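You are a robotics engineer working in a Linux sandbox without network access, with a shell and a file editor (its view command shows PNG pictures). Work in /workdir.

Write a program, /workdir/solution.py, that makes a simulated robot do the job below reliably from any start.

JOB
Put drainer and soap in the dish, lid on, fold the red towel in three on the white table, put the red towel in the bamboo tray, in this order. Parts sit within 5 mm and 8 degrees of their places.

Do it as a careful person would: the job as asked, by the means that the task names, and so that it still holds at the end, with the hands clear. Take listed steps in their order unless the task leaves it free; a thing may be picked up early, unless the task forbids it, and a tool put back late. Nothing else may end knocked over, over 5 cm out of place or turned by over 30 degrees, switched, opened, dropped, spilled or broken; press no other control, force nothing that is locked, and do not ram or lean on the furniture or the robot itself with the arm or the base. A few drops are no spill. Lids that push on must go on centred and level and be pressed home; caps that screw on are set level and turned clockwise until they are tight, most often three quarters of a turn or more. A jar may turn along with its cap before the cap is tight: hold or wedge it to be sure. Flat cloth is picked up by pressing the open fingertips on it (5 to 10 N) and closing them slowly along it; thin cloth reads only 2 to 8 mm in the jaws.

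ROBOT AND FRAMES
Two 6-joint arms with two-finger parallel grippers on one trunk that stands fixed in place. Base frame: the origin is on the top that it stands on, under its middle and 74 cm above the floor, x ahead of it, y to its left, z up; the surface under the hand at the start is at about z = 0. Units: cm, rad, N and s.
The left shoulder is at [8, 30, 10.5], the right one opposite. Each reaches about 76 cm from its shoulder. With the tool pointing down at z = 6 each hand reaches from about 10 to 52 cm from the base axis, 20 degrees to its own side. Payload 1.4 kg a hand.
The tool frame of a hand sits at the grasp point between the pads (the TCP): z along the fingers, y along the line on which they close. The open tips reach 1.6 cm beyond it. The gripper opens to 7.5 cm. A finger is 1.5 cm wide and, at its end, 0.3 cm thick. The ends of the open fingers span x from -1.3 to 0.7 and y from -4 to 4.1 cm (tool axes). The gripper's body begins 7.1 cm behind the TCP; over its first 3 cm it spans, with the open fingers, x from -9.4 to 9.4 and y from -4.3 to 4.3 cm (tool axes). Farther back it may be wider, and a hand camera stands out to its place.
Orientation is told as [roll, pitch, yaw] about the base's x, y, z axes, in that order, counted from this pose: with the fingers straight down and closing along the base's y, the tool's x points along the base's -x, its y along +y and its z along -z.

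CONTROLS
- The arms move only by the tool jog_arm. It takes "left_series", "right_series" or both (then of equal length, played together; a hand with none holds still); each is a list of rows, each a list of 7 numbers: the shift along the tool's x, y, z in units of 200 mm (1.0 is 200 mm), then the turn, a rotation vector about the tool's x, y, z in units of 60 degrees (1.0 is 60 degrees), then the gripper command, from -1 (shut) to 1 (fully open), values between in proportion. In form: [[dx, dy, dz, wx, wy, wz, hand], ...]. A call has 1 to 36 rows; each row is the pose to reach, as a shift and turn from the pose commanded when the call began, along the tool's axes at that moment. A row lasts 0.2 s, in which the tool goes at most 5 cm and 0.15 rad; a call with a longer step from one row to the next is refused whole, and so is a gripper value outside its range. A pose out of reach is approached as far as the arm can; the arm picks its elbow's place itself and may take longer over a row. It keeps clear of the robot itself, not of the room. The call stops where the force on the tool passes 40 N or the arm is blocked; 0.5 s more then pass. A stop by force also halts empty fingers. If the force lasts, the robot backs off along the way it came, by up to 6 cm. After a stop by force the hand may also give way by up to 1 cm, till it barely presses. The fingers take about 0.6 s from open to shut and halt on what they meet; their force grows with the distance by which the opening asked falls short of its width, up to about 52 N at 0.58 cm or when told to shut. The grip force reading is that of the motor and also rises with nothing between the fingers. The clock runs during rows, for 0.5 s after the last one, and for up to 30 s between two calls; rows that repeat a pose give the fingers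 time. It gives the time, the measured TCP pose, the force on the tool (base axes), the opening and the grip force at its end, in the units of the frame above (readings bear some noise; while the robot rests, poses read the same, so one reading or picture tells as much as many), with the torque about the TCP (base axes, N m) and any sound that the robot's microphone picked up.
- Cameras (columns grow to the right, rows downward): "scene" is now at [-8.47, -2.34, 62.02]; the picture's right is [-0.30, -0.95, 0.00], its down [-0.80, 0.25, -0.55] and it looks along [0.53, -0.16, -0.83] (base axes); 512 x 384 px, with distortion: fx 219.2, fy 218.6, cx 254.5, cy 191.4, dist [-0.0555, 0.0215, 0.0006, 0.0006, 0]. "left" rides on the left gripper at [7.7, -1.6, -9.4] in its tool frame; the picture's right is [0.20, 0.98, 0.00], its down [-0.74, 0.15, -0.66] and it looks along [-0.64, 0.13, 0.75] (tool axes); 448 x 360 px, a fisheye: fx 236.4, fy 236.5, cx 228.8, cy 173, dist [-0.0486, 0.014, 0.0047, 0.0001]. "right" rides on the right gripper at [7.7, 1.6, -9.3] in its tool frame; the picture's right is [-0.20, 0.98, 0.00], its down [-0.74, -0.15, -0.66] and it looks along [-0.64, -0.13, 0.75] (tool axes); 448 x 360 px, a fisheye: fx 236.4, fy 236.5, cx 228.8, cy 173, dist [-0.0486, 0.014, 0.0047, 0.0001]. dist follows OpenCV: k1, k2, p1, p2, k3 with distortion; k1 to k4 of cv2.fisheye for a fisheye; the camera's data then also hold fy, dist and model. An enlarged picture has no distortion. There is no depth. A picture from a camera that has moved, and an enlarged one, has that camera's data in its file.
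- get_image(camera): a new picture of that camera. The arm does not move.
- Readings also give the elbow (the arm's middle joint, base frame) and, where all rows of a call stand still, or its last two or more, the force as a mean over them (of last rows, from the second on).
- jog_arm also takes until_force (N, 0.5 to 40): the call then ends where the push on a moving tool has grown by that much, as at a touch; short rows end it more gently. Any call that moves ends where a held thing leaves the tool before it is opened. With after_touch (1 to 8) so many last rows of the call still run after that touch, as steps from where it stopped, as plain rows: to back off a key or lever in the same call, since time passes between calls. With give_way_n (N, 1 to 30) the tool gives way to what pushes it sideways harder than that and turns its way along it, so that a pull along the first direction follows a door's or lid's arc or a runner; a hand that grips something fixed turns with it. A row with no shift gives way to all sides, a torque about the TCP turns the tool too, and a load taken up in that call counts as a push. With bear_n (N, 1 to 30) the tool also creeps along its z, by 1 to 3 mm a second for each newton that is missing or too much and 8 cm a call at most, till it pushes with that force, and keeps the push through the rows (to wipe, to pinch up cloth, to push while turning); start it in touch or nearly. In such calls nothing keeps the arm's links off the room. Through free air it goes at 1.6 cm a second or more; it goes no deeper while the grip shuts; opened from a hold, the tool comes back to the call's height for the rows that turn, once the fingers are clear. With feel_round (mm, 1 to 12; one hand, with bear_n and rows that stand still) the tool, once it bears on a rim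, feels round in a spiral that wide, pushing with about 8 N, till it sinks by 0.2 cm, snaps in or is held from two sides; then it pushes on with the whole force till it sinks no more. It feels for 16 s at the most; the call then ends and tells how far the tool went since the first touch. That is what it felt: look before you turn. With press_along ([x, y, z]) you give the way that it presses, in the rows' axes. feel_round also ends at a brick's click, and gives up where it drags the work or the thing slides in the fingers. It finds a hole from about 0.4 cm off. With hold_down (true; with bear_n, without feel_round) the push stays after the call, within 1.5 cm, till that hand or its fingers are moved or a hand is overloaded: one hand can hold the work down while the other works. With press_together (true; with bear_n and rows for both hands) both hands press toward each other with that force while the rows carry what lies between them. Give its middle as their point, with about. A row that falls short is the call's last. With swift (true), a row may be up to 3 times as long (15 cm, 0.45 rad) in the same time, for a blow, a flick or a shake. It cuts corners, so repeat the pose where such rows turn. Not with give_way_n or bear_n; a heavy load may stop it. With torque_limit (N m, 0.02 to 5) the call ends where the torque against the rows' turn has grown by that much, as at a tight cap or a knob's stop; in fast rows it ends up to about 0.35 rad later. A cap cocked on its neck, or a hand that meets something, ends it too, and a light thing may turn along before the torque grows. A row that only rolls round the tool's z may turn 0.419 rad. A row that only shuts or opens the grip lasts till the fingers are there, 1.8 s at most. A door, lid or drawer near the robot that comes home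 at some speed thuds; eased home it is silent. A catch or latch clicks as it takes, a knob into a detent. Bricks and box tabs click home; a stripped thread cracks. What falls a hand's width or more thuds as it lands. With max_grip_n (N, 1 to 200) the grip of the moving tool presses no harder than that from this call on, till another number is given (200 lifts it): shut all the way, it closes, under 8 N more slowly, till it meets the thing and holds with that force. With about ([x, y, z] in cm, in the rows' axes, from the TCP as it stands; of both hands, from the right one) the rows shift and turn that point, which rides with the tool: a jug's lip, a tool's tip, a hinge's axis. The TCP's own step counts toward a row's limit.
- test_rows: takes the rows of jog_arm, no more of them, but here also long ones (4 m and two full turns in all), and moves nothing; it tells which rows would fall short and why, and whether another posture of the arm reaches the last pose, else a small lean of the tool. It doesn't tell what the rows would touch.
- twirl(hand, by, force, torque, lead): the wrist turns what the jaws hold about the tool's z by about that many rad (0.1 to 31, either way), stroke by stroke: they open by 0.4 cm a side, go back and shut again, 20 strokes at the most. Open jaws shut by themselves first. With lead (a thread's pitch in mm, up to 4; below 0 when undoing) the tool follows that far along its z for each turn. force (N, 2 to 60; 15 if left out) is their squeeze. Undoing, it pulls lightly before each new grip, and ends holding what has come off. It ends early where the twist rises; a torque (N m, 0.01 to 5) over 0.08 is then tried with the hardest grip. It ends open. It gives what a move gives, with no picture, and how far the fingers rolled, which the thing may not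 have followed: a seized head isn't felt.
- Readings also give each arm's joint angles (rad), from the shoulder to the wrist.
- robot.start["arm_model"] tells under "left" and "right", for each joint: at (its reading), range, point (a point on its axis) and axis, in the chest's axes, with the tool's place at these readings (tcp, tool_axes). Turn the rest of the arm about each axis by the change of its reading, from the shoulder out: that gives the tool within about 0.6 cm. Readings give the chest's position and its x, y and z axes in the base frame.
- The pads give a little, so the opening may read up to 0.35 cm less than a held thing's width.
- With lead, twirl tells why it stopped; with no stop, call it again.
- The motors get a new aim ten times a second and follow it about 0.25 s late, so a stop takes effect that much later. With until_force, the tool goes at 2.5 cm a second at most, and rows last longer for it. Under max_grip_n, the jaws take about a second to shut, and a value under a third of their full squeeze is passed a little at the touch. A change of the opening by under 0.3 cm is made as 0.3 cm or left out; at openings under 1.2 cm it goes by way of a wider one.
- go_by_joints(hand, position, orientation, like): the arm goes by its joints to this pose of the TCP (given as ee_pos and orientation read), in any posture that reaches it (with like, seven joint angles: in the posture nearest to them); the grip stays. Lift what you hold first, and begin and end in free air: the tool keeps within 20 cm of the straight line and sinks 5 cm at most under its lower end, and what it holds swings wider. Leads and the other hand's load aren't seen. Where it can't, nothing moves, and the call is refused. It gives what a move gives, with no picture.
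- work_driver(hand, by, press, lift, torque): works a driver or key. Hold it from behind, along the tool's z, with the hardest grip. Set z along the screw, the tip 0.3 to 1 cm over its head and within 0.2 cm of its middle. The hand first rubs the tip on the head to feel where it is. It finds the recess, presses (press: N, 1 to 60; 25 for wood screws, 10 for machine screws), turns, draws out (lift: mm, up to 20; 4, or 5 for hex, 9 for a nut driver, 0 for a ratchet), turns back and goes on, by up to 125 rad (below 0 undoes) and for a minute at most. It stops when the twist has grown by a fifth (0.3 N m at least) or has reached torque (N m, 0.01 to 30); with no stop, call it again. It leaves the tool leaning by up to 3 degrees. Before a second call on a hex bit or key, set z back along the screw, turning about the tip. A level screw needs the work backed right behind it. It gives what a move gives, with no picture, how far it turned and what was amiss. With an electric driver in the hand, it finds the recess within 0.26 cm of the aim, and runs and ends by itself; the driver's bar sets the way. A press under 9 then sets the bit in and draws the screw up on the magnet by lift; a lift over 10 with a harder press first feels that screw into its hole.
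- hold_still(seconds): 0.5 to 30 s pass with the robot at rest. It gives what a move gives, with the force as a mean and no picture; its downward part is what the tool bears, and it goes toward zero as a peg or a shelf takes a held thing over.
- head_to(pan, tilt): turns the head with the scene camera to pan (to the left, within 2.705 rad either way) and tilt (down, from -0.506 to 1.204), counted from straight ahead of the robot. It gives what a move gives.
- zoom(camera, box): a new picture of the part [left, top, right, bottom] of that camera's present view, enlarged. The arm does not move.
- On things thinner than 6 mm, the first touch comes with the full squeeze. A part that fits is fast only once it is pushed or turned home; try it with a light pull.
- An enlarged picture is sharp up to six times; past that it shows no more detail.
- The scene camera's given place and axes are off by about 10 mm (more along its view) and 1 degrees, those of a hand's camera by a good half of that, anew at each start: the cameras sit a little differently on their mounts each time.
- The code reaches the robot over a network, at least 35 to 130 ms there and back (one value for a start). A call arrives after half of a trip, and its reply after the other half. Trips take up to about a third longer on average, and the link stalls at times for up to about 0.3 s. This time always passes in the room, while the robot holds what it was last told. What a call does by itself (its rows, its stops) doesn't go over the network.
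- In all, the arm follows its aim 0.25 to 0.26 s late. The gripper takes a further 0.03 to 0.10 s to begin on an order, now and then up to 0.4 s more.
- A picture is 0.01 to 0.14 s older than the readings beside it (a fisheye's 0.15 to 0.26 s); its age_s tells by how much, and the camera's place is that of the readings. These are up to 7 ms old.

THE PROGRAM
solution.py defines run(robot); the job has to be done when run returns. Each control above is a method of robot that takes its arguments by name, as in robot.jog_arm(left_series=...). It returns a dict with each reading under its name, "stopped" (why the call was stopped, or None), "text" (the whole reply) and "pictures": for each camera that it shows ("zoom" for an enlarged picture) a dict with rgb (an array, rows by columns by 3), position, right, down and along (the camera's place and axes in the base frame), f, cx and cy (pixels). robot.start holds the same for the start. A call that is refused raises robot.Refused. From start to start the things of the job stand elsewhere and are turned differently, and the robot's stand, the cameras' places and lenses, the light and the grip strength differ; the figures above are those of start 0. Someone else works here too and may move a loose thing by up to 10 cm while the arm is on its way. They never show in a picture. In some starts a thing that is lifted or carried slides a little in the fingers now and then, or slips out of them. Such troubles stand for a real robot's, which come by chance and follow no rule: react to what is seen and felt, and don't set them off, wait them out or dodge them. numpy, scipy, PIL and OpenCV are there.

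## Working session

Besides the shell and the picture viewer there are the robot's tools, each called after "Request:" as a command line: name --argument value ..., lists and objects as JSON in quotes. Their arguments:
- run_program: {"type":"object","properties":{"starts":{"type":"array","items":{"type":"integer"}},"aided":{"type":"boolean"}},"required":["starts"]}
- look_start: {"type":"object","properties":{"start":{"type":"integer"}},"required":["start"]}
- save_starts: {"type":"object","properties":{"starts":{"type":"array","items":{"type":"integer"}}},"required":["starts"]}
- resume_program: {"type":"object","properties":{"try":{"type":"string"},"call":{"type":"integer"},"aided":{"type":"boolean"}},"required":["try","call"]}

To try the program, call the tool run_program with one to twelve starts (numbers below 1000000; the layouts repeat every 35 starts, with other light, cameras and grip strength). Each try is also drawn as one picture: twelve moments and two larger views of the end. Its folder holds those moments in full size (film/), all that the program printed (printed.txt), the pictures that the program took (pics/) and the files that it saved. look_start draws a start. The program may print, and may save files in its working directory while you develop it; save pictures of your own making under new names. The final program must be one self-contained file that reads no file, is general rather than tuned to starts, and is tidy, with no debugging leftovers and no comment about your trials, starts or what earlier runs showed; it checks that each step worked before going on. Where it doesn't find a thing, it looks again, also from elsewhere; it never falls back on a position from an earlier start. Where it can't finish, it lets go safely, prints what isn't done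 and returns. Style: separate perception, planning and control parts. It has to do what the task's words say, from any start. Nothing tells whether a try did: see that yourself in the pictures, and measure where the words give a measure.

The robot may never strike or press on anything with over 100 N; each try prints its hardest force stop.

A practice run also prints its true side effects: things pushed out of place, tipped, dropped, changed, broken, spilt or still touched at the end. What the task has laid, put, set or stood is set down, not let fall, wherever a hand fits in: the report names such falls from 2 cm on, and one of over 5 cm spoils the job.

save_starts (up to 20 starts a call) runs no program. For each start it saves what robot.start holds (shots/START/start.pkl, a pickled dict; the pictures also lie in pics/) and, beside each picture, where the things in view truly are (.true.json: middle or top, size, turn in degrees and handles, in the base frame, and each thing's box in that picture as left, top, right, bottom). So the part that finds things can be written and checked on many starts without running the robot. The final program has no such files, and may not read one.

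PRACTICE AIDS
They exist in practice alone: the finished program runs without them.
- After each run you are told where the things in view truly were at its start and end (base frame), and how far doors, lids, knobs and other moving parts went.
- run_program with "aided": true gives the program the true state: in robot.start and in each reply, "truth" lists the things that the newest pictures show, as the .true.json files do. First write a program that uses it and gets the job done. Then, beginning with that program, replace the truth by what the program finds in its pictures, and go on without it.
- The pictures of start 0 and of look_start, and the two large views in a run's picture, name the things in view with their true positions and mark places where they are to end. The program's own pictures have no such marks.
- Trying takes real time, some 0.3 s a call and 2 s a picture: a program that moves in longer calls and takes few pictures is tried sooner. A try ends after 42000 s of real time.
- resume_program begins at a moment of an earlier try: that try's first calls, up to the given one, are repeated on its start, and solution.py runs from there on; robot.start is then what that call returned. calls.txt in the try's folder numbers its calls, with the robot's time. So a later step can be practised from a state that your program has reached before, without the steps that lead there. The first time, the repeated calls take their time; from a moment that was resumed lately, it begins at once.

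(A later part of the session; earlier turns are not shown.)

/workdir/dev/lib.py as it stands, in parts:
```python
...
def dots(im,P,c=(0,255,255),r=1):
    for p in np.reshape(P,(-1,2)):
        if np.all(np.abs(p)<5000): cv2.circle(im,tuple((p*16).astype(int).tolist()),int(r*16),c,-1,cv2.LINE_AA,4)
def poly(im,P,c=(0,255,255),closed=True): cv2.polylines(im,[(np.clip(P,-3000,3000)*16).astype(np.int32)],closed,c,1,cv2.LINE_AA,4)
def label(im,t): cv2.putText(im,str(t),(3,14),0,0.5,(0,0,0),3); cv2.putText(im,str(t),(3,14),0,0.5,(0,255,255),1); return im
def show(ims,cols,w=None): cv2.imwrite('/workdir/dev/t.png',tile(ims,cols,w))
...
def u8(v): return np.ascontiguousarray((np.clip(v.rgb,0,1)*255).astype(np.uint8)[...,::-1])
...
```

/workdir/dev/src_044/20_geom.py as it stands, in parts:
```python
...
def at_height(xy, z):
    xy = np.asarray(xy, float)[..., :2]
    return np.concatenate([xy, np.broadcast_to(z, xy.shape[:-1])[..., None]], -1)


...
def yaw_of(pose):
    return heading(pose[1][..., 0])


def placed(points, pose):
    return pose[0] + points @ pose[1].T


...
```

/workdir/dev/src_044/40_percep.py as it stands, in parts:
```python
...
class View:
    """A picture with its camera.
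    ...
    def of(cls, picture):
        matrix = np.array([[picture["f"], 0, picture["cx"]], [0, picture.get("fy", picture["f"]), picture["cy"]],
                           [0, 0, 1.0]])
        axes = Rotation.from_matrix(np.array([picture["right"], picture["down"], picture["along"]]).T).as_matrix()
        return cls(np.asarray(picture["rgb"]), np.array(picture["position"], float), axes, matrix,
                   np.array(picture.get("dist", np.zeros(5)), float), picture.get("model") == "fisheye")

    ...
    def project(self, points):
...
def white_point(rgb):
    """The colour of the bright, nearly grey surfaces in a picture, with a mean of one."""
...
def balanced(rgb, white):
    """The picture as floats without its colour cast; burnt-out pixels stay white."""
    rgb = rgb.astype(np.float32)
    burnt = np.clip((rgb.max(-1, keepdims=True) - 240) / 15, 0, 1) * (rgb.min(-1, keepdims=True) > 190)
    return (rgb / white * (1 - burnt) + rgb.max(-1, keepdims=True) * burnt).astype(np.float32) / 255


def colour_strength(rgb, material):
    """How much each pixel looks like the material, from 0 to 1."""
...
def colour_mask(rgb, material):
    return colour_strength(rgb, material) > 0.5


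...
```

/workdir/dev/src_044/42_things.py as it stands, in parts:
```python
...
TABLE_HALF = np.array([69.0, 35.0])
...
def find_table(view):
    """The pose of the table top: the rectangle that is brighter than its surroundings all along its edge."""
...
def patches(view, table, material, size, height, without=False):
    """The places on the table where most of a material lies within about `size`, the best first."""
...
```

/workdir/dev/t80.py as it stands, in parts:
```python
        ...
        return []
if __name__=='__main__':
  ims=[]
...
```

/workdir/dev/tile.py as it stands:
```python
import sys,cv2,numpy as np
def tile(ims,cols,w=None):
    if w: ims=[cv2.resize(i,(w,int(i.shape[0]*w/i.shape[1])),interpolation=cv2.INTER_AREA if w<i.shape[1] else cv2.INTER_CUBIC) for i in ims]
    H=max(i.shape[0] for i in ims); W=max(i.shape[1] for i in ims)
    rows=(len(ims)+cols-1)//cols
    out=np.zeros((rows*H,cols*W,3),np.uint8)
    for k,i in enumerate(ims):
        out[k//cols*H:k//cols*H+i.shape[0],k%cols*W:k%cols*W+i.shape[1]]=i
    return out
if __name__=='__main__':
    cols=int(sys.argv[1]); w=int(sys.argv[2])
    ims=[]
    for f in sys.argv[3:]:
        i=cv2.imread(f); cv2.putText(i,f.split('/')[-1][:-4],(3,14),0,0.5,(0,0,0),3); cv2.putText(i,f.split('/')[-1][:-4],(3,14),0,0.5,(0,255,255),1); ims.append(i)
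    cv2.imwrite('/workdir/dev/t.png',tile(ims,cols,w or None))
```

```bash
cd /workdir/dev; cat > t90.py <<'EOF'
from lib import *
from PIL import Image
def load(p):
    d=json.load(open(p+'.json')); d['rgb']=np.array(Image.open(p+'.png').convert('RGB')); v=View.of(d)
    w=white_point(v.rgb); v.rgb=balanced(v.rgb,w); v.hidden=np.zeros(v.rgb.shape[:2],bool); return v,w
if __name__=='__main__':
    d='/workdir/runs/045_start594/pics/'
    v,w=load(d+'006_scene'); table=find_table(v); print(w,table[0],np.degrees(yaw_of(table)))
    v,w=load(d+'007_scene')
    P=patches(v,table,'wood',5,1.0); print(P)
    im=cv2.resize(u8(v),None,fx=2,fy=2)
    poly(im,2*v.project(placed(np.concatenate([np.linspace(a,b,20) for a,b in zip(*(lambda c:(c,np.roll(c,1,0)))(at_height(TABLE_HALF*[[1,1],[1,-1],[-1,-1],[-1,1]],0.)))]),table)))
    dots(im,2*v.project(at_height(P,1.0)),(0,0,255),3)
    s=cv2.resize((colour_strength(v.rgb,'wood')*255).astype(np.uint8),None,fx=2,fy=2)
    show([im,cv2.cvtColor(s,cv2.COLOR_GRAY2BGR)],2)
    px=v.project(np.array([48.6,-37.9,1.3])).astype(int); print(px)
    hsv=cv2.cvtColor(cv2.GaussianBlur(v.rgb,(0,0),0.8),cv2.COLOR_RGB2HSV)
    print(hsv[px[1]-2:px[1]+3,px[0]-6:px[0]+7].transpose(2,0,1))
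EOF
python3 t90.py
```

```text
[1.03 1.02 0.95] [28.75  4.    0.  ] 77.0
[[ 44.5  45.5]
 [ 36.   46. ]
 [ 48.   45.5]
 [ 47.5  45.5]
 [ 47.   45.5]
 [ 46.5  45.5]
 [ 46.   45.5]
 [ 45.5  45.5]
 [ 45.   45.5]
 [ 36.5  46. ]
 [ 44.   45.5]
 [ 43.5  45.5]
 [ 43.   45.5]
 [ 42.5  45.5]
 [ 42.   45.5]
 [ 41.5  45.5]
 [ 41.   45.5]
 [ 40.5  46. ]
 [ 44.5  46. ]
 [ 44.   46. ]
 [ 43.5  46. ]
 [ 43.   46. ]
 [ 42.5  46. ]
 [ 42.   46. ]
 [ 41.5  46. ]
 [ 41.   46. ]
 [ 40.5  45.5]
 [ 40.   46. ]
 [ 39.5  46. ]
 [ 39.   46. ]
 [ 38.5  46. ]
 [ 38.   46. ]
 [ 37.5  46. ]
 [ 37.   46. ]
 [ 41.5  45. ]
 [ 45.5  45. ]
 [ 45.   45. ]
 [ 44.5  45. ]
 [ 44.   45. ]
 [ 43.5  45. ]
 [ 43.   45. ]
 [ 42.5  45. ]
 [ 42.   45. ]
 [ 46.   45. ]
 [ 41.   45. ]
 [ 40.5  45. ]
 [ 40.   45. ]
 [ 39.5  45. ]
 [ 39.   45. ]
 [ 38.5  45. ]
 [ 39.   48.5]
 [ 36.   45.5]
 [ 40.   45.5]
 [ 39.5  45.5]
 [ 39.   45.5]
 [ 38.5  45.5]
 [ 38.   45.5]
 [ 37.5  45.5]
 [ 37.   45.5]
 [ 36.5  45.5]
 [ 45.   46. ]
 [ 35.5  45.5]
 [ 49.   45. ]
 [ 48.5  45. ]
 [ 48.   45. ]
 [ 47.5  45. ]
 [ 47.   45. ]
 [ 46.5  45. ]
 [ 46.   43. ]
 [ 50.   43. ]
 [ 49.5  43. ]
 [ 49.   43. ]
 [ 48.5  43. ]
 [ 37.   49. ]
 [ 47.5  43. ]
 [ 47.   43. ]
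 [ 46.5  43. ]
 [ 50.5  43. ]
 [ 45.5  43. ]
 [ 45.   43. ]
 [ 44.5  43. ]
 [ 44.   43. ]
 [ 43.5  43. ]
 [ 43.   43. ]
 [ 42.5  43. ]
 [ 39.   48. ]
 [ 38.5  48.5]
 [ 38.   48.5]
 [ 37.5  48.5]
 [ 37.   48.5]
 [ 41.   48. ]
 [ 40.5  48. ]
 [ 40.   48. ]
 [ 39.5  48. ]
 [ 50.5  42.5]
 [ 38.5  48. ]
 [ 48.   43. ]
 [ 45.   46.5]
 [ 47.5  42. ]
 [ 44.5  42.5]
 [ 41.   43.5]
 [ 51.   43. ]
 [ 38.   46.5]
 [ 42.   46.5]
 [ 41.5  46.5]
 [ 41.   46.5]
 [ 40.5  46.5]
 [ 40.   46.5]
 [ 39.5  46.5]
 [ 39.   46.5]
 [ 38.5  46.5]
 [ 42.5  46.5]
 [ 37.5  46.5]
 [ 37.   46.5]
 [ 36.5  46.5]
 [ 36.   46.5]
 [ 46.5  46. ]
 [ 46.   46. ]
 [ 45.5  46. ]
 [ 38.   45. ]
 [ 43.   46.5]
 [ 43.5  46.5]
 [ 44.   46.5]
 [ 44.5  46.5]
 [ 45.   42.5]
 [ 45.5  42.5]
 [ 46.   42.5]
 [ 46.5  42.5]
 [ 47.   42.5]
 [ 47.5  42.5]
 [ 48.   42.5]
 [ 48.5  42.5]
 [ 49.   42.5]
 [ 49.5  42.5]
 [ 50.   42.5]
 [ 47.   42. ]
 [ 50.   40.5]
 [ 48.5  41. ]
 [ 49.   41. ]
 [ 49.5  41. ]
 [ 50.   41. ]
 [ 47.   41.5]
 [ 47.5  41.5]
 [ 48.   41.5]
 [ 48.5  41.5]
 [ 49.   41.5]
 [ 49.5  41.5]
 [ 50.   41.5]
 [ 45.5  42. ]
 [ 46.   42. ]
 [ 46.5  42. ]
 [ 49.5  40.5]
 [ 40.5  47.5]
 [ 48.   42. ]
 [ 48.5  42. ]
 [ 49.   42. ]
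 [ 49.5  42. ]
 [ 50.   42. ]
 [ 50.5  42. ]
 [ 44.   42.5]
 [ 41.5  43.5]
 [ 42.   43.5]
 [ 42.5  43.5]
 [ 37.5  45. ]
 [ 43.5  43.5]
 [ 44.   43.5]
 [ 44.5  43.5]
 [ 36.5  47.5]
 [ 36.5  47. ]
 [ 37.   47. ]
 [ 37.5  47. ]
 [ 38.   47. ]
 [ 38.5  47. ]
 [ 39.   47. ]
 [ 39.5  47. ]
 [ 40.   47. ]
 [ 40.5  47. ]
 [ 41.   47. ]
 [ 41.5  47. ]
 [ 42.   47. ]
 [ 42.5  47. ]
 [ 43.   47. ]
 [ 43.5  47. ]
 [ 43.   43.5]
 [ 37.   47.5]
 [ 37.5  47.5]
 [ 38.   47.5]
 [ 38.5  47.5]
 [ 39.   47.5]
 [ 39.5  47.5]
 [ 40.   47.5]
 [ 41.   47.5]
 [ 41.5  47.5]
 [ 42.   47.5]
 [ 36.5  48. ]
 [ 37.   48. ]
 [ 37.5  48. ]
 [ 38.   48. ]
 [ 37.5  49. ]
 [ 43.5  44.5]
 [ 49.   44. ]
 [ 49.5  44. ]
 [ 50.   44. ]
 [ 50.5  44. ]
 [ 51.   44. ]
 [ 38.5  44.5]
 [ 39.   44.5]
 [ 39.5  44.5]
 [ 40.   44.5]
 [ 40.5  44.5]
 [ 41.   44.5]
 [ 41.5  44.5]
 [ 42.   44.5]
 [ 42.5  44.5]
 [ 43.   44.5]
 [ 45.5  43.5]
 [ 44.   44.5]
 [ 44.5  44.5]
 [ 45.   44.5]
 [ 45.5  44.5]
 [ 46.   44.5]
 [ 46.5  44.5]
 [ 47.   44.5]
 [ 47.5  44.5]
 [ 48.   44.5]
 [ 48.5  44.5]
 [ 49.   44.5]
 [ 49.5  44.5]
 [ 50.   44.5]
 [ 50.5  44.5]
 [ 37.   45. ]
 [ 50.   43.5]
 [ 42.5  44. ]
 [ 42.   44. ]
 [ 41.5  44. ]
 [ 41.   44. ]
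 [ 40.5  44. ]
 [ 40.   44. ]
 [ 39.5  44. ]
 [ 51.   43.5]
 [ 50.5  43.5]
 [ 43.   44. ]
 [ 49.5  43.5]
 [ 49.   43.5]
 [ 48.5  43.5]
 [ 48.   43.5]
 [ 47.5  43.5]
 [ 47.   43.5]
 [ 46.5  43.5]
 [ 46.   43.5]
 [ 45.   43.5]
 [ 43.5  44. ]
 [ 48.   44. ]
 [ 47.5  44. ]
 [ 47.   44. ]
 [ 46.5  44. ]
 [ 46.   44. ]
 [ 45.5  44. ]
 [ 45.   44. ]
 [ 44.5  44. ]
 [ 44.   44. ]
 [ 48.5  44. ]
 [ 70.   25. ]
 [ 76.5  54.5]
 [ 58.5 -24. ]
 [ 62.   -9. ]
 [ 47.  -37. ]
 [ 66.    7.5]
 [ 54.5 -38.5]
 [ 50.  -61. ]]
[364 147]
[[[32.65 33.1  33.53 33.18 33.34 34.74 35.32 34.38 34.13 34.38 33.6  31.68 31.11]
  [32.87 33.65 33.04 31.48 32.   33.98 34.05 32.57 33.61 34.37 31.72 29.03 29.88]
  [33.79 34.7  33.61 31.52 31.93 33.04 32.33 31.46 33.4  33.65 30.06 27.84 29.42]
  [34.66 34.65 32.88 31.57 32.68 32.66 31.59 31.5  33.12 32.86 30.51 29.06 29.48]
  [33.57 31.95 31.03 32.15 33.67 33.59 33.15 32.38 32.05 31.92 31.82 30.89 29.36]]

 [[ 0.12  0.16  0.2   0.18  0.16  0.19  0.21  0.16  0.15  0.18  0.18  0.13  0.14]
  [ 0.14  0.18  0.19  0.16  0.16  0.2   0.19  0.15  0.16  0.19  0.16  0.13  0.16]
  [ 0.15  0.19  0.17  0.15  0.17  0.2   0.16  0.15  0.18  0.19  0.15  0.15  0.18]
  [ 0.18  0.19  0.16  0.16  0.19  0.18  0.14  0.15  0.2   0.17  0.14  0.16  0.18]
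  [ 0.2   0.19  0.15  0.18  0.21  0.16  0.14  0.17  0.18  0.15  0.15  0.17  0.15]]

 [[ 0.73  0.69  0.61  0.68  0.73  0.64  0.59  0.7   0.74  0.63  0.62  0.74  0.73]
  [ 0.72  0.64  0.62  0.72  0.7   0.59  0.63  0.74  0.69  0.59  0.66  0.75  0.66]
  [ 0.69  0.61  0.65  0.72  0.65  0.58  0.69  0.74  0.63  0.6   0.72  0.72  0.61]
  [ 0.63  0.6   0.69  0.7   0.59  0.62  0.73  0.7   0.59  0.66  0.74  0.66  0.61]
  [ 0.58  0.63  0.7   0.64  0.56  0.67  0.74  0.65  0.62  0.72  0.72  0.63  0.66]]]
```

View /workdir/dev/t.png

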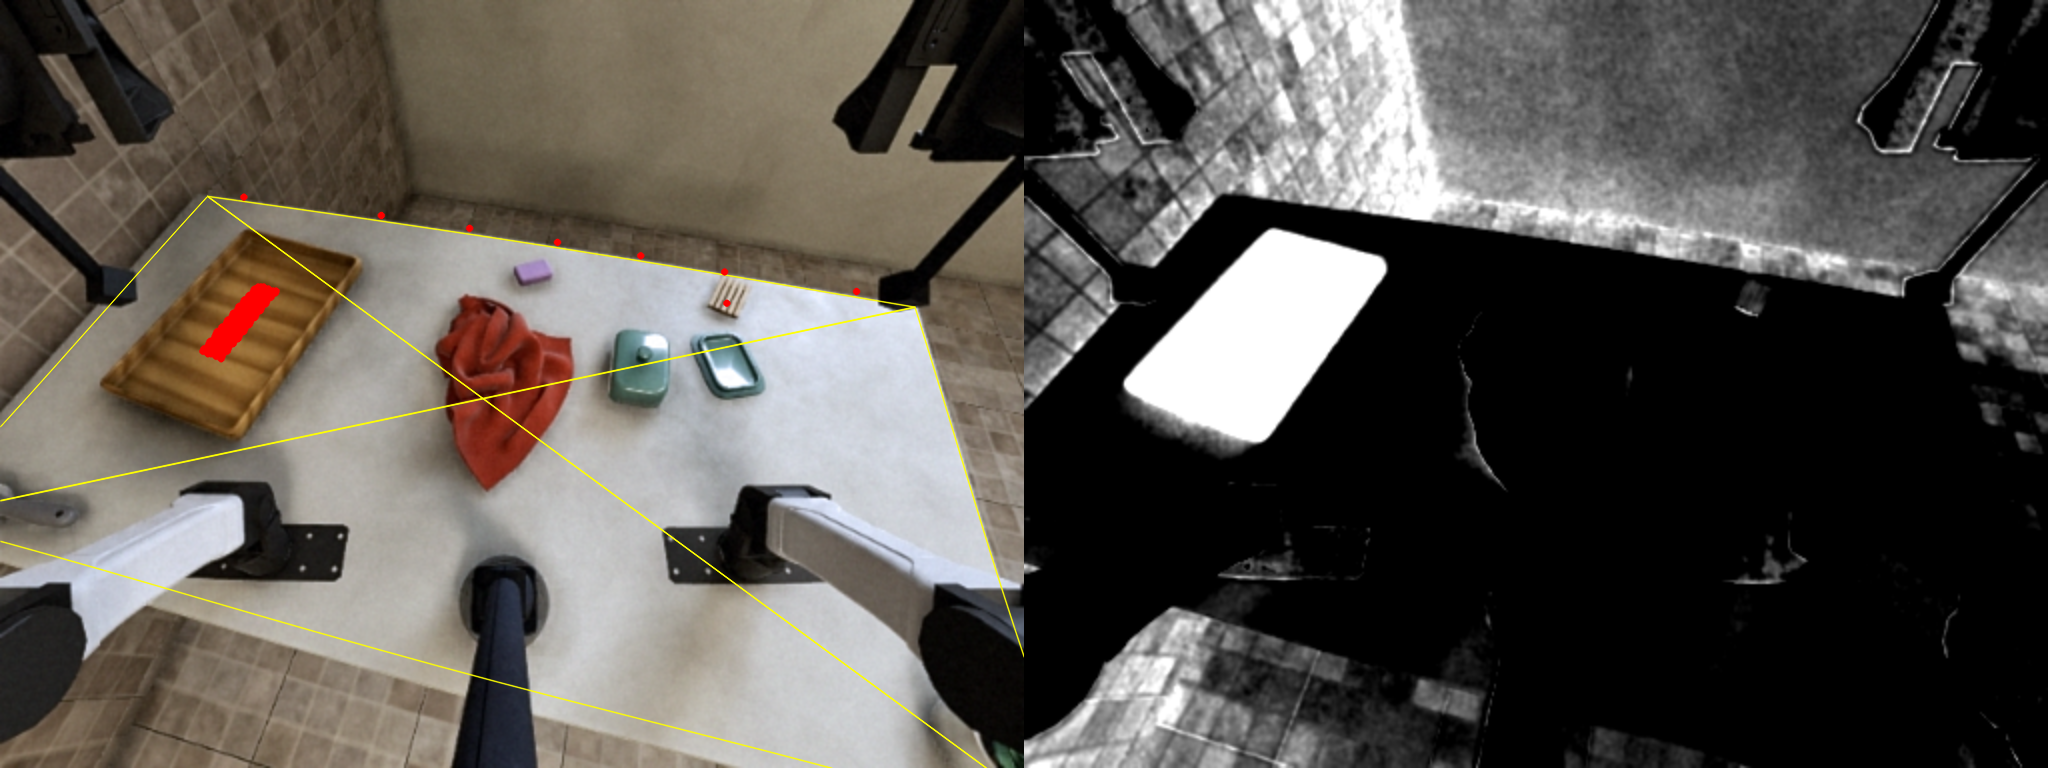

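```bash
cd /workdir; ls shots | wc -l; ls shots | sort -n | tr '\n' ' '; echo; ls runs | wc -l; ls runs | cut -d_ -f1 | uniq -c | tr '\n' ' '; echo; for r in 020 030 034 043 044; do d=$(ls -d runs/${r}_* | head -1); echo $d $(ls $d/pics | grep png | head -12 | tr '\n' ' '); done; nproc; df -h /workdir | tail -1
```

```text
40
0 1 2 3 4 5 6 7 8 9 10 11 12 13 14 15 16 17 18 19 20 21 22 23 24 25 26 27 28 29 30 31 32 33 34 35 36 37 38 39 
317
      1 004       1 005       1 006       1 007      12 008       6 009       4 010       6 011       6 012       6 013       1 014      12 015      12 016      12 017       6 018      12 019      12 020       6 021      12 022      12 023      12 024       1 025       1 026       1 027       1 028       1 029      12 030      12 031      12 032      12 033      12 034      12 035      12 036      12 037       1 038       1 039       1 040      12 041      12 042      12 043      12 044      12 045 
runs/020_start0 000_left.png 000_right.png 000_scene.png 003_scene.png 004_zoom.png 005_zoom.png 006_scene.png 007_scene.png 008_zoom.png 009_zoom.png 010_zoom.png 011_zoom.png
runs/030_start103 000_left.png 000_right.png 000_scene.png 003_scene.png 004_zoom.png 005_zoom.png 006_scene.png 007_scene.png 008_zoom.png 009_zoom.png 010_zoom.png 011_zoom.png
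runs/034_start525 000_left.png 000_right.png 000_scene.png 003_scene.png 004_zoom.png 005_zoom.png 006_scene.png 007_scene.png 008_zoom.png 009_zoom.png 010_zoom.png 011_zoom.png
runs/043_start580 000_left.png 000_right.png 000_scene.png 003_scene.png 004_zoom.png 005_zoom.png 006_scene.png 007_scene.png 008_zoom.png 009_zoom.png 010_zoom.png 011_zoom.png
runs/044_start455 000_left.png 000_right.png 000_scene.png 003_scene.png 004_zoom.png 005_zoom.png 006_scene.png 007_scene.png 008_zoom.png 009_zoom.png 010_zoom.png 011_zoom.png
2
/dev/vda        252G   17G   66G  20% /
```

View /workdir/runs/045_start603/film.png

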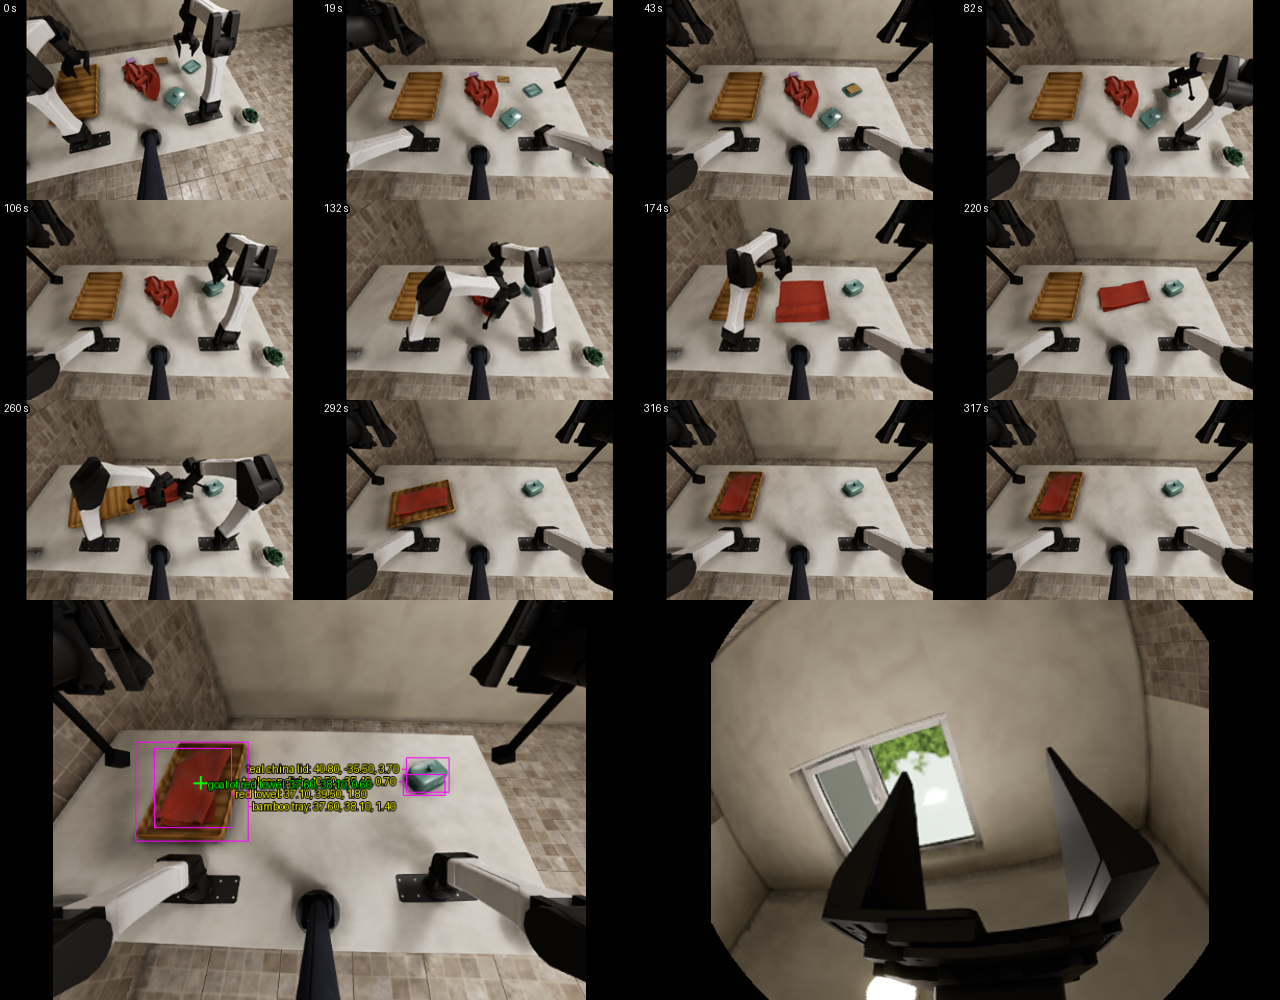

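```bash
cd /workdir/dev; cat > t91.py <<'EOF'
# towel pictures of a clean run: t91.py RUNDIR [first-index]
from lib import *
d='/workdir/runs/'+sys.argv[1]+'/pics/'; ims=[]
for f in sorted(glob.glob(d+'*.png')):
    k=int(os.path.basename(f)[:3])
    if k<int(sys.argv[2]): continue
    im=cv2.imread(f); red=colour_mask(im[...,::-1].astype(np.float32)/255,'red').mean()
    if red>0.07 and 'scene' not in f: ims.append(label(cv2.resize(im,(400,300)),os.path.basename(f)))
print(len(ims)); show(ims[:25],5)
EOF
python3 t91.py 045_start603 125
```

```text
23
```

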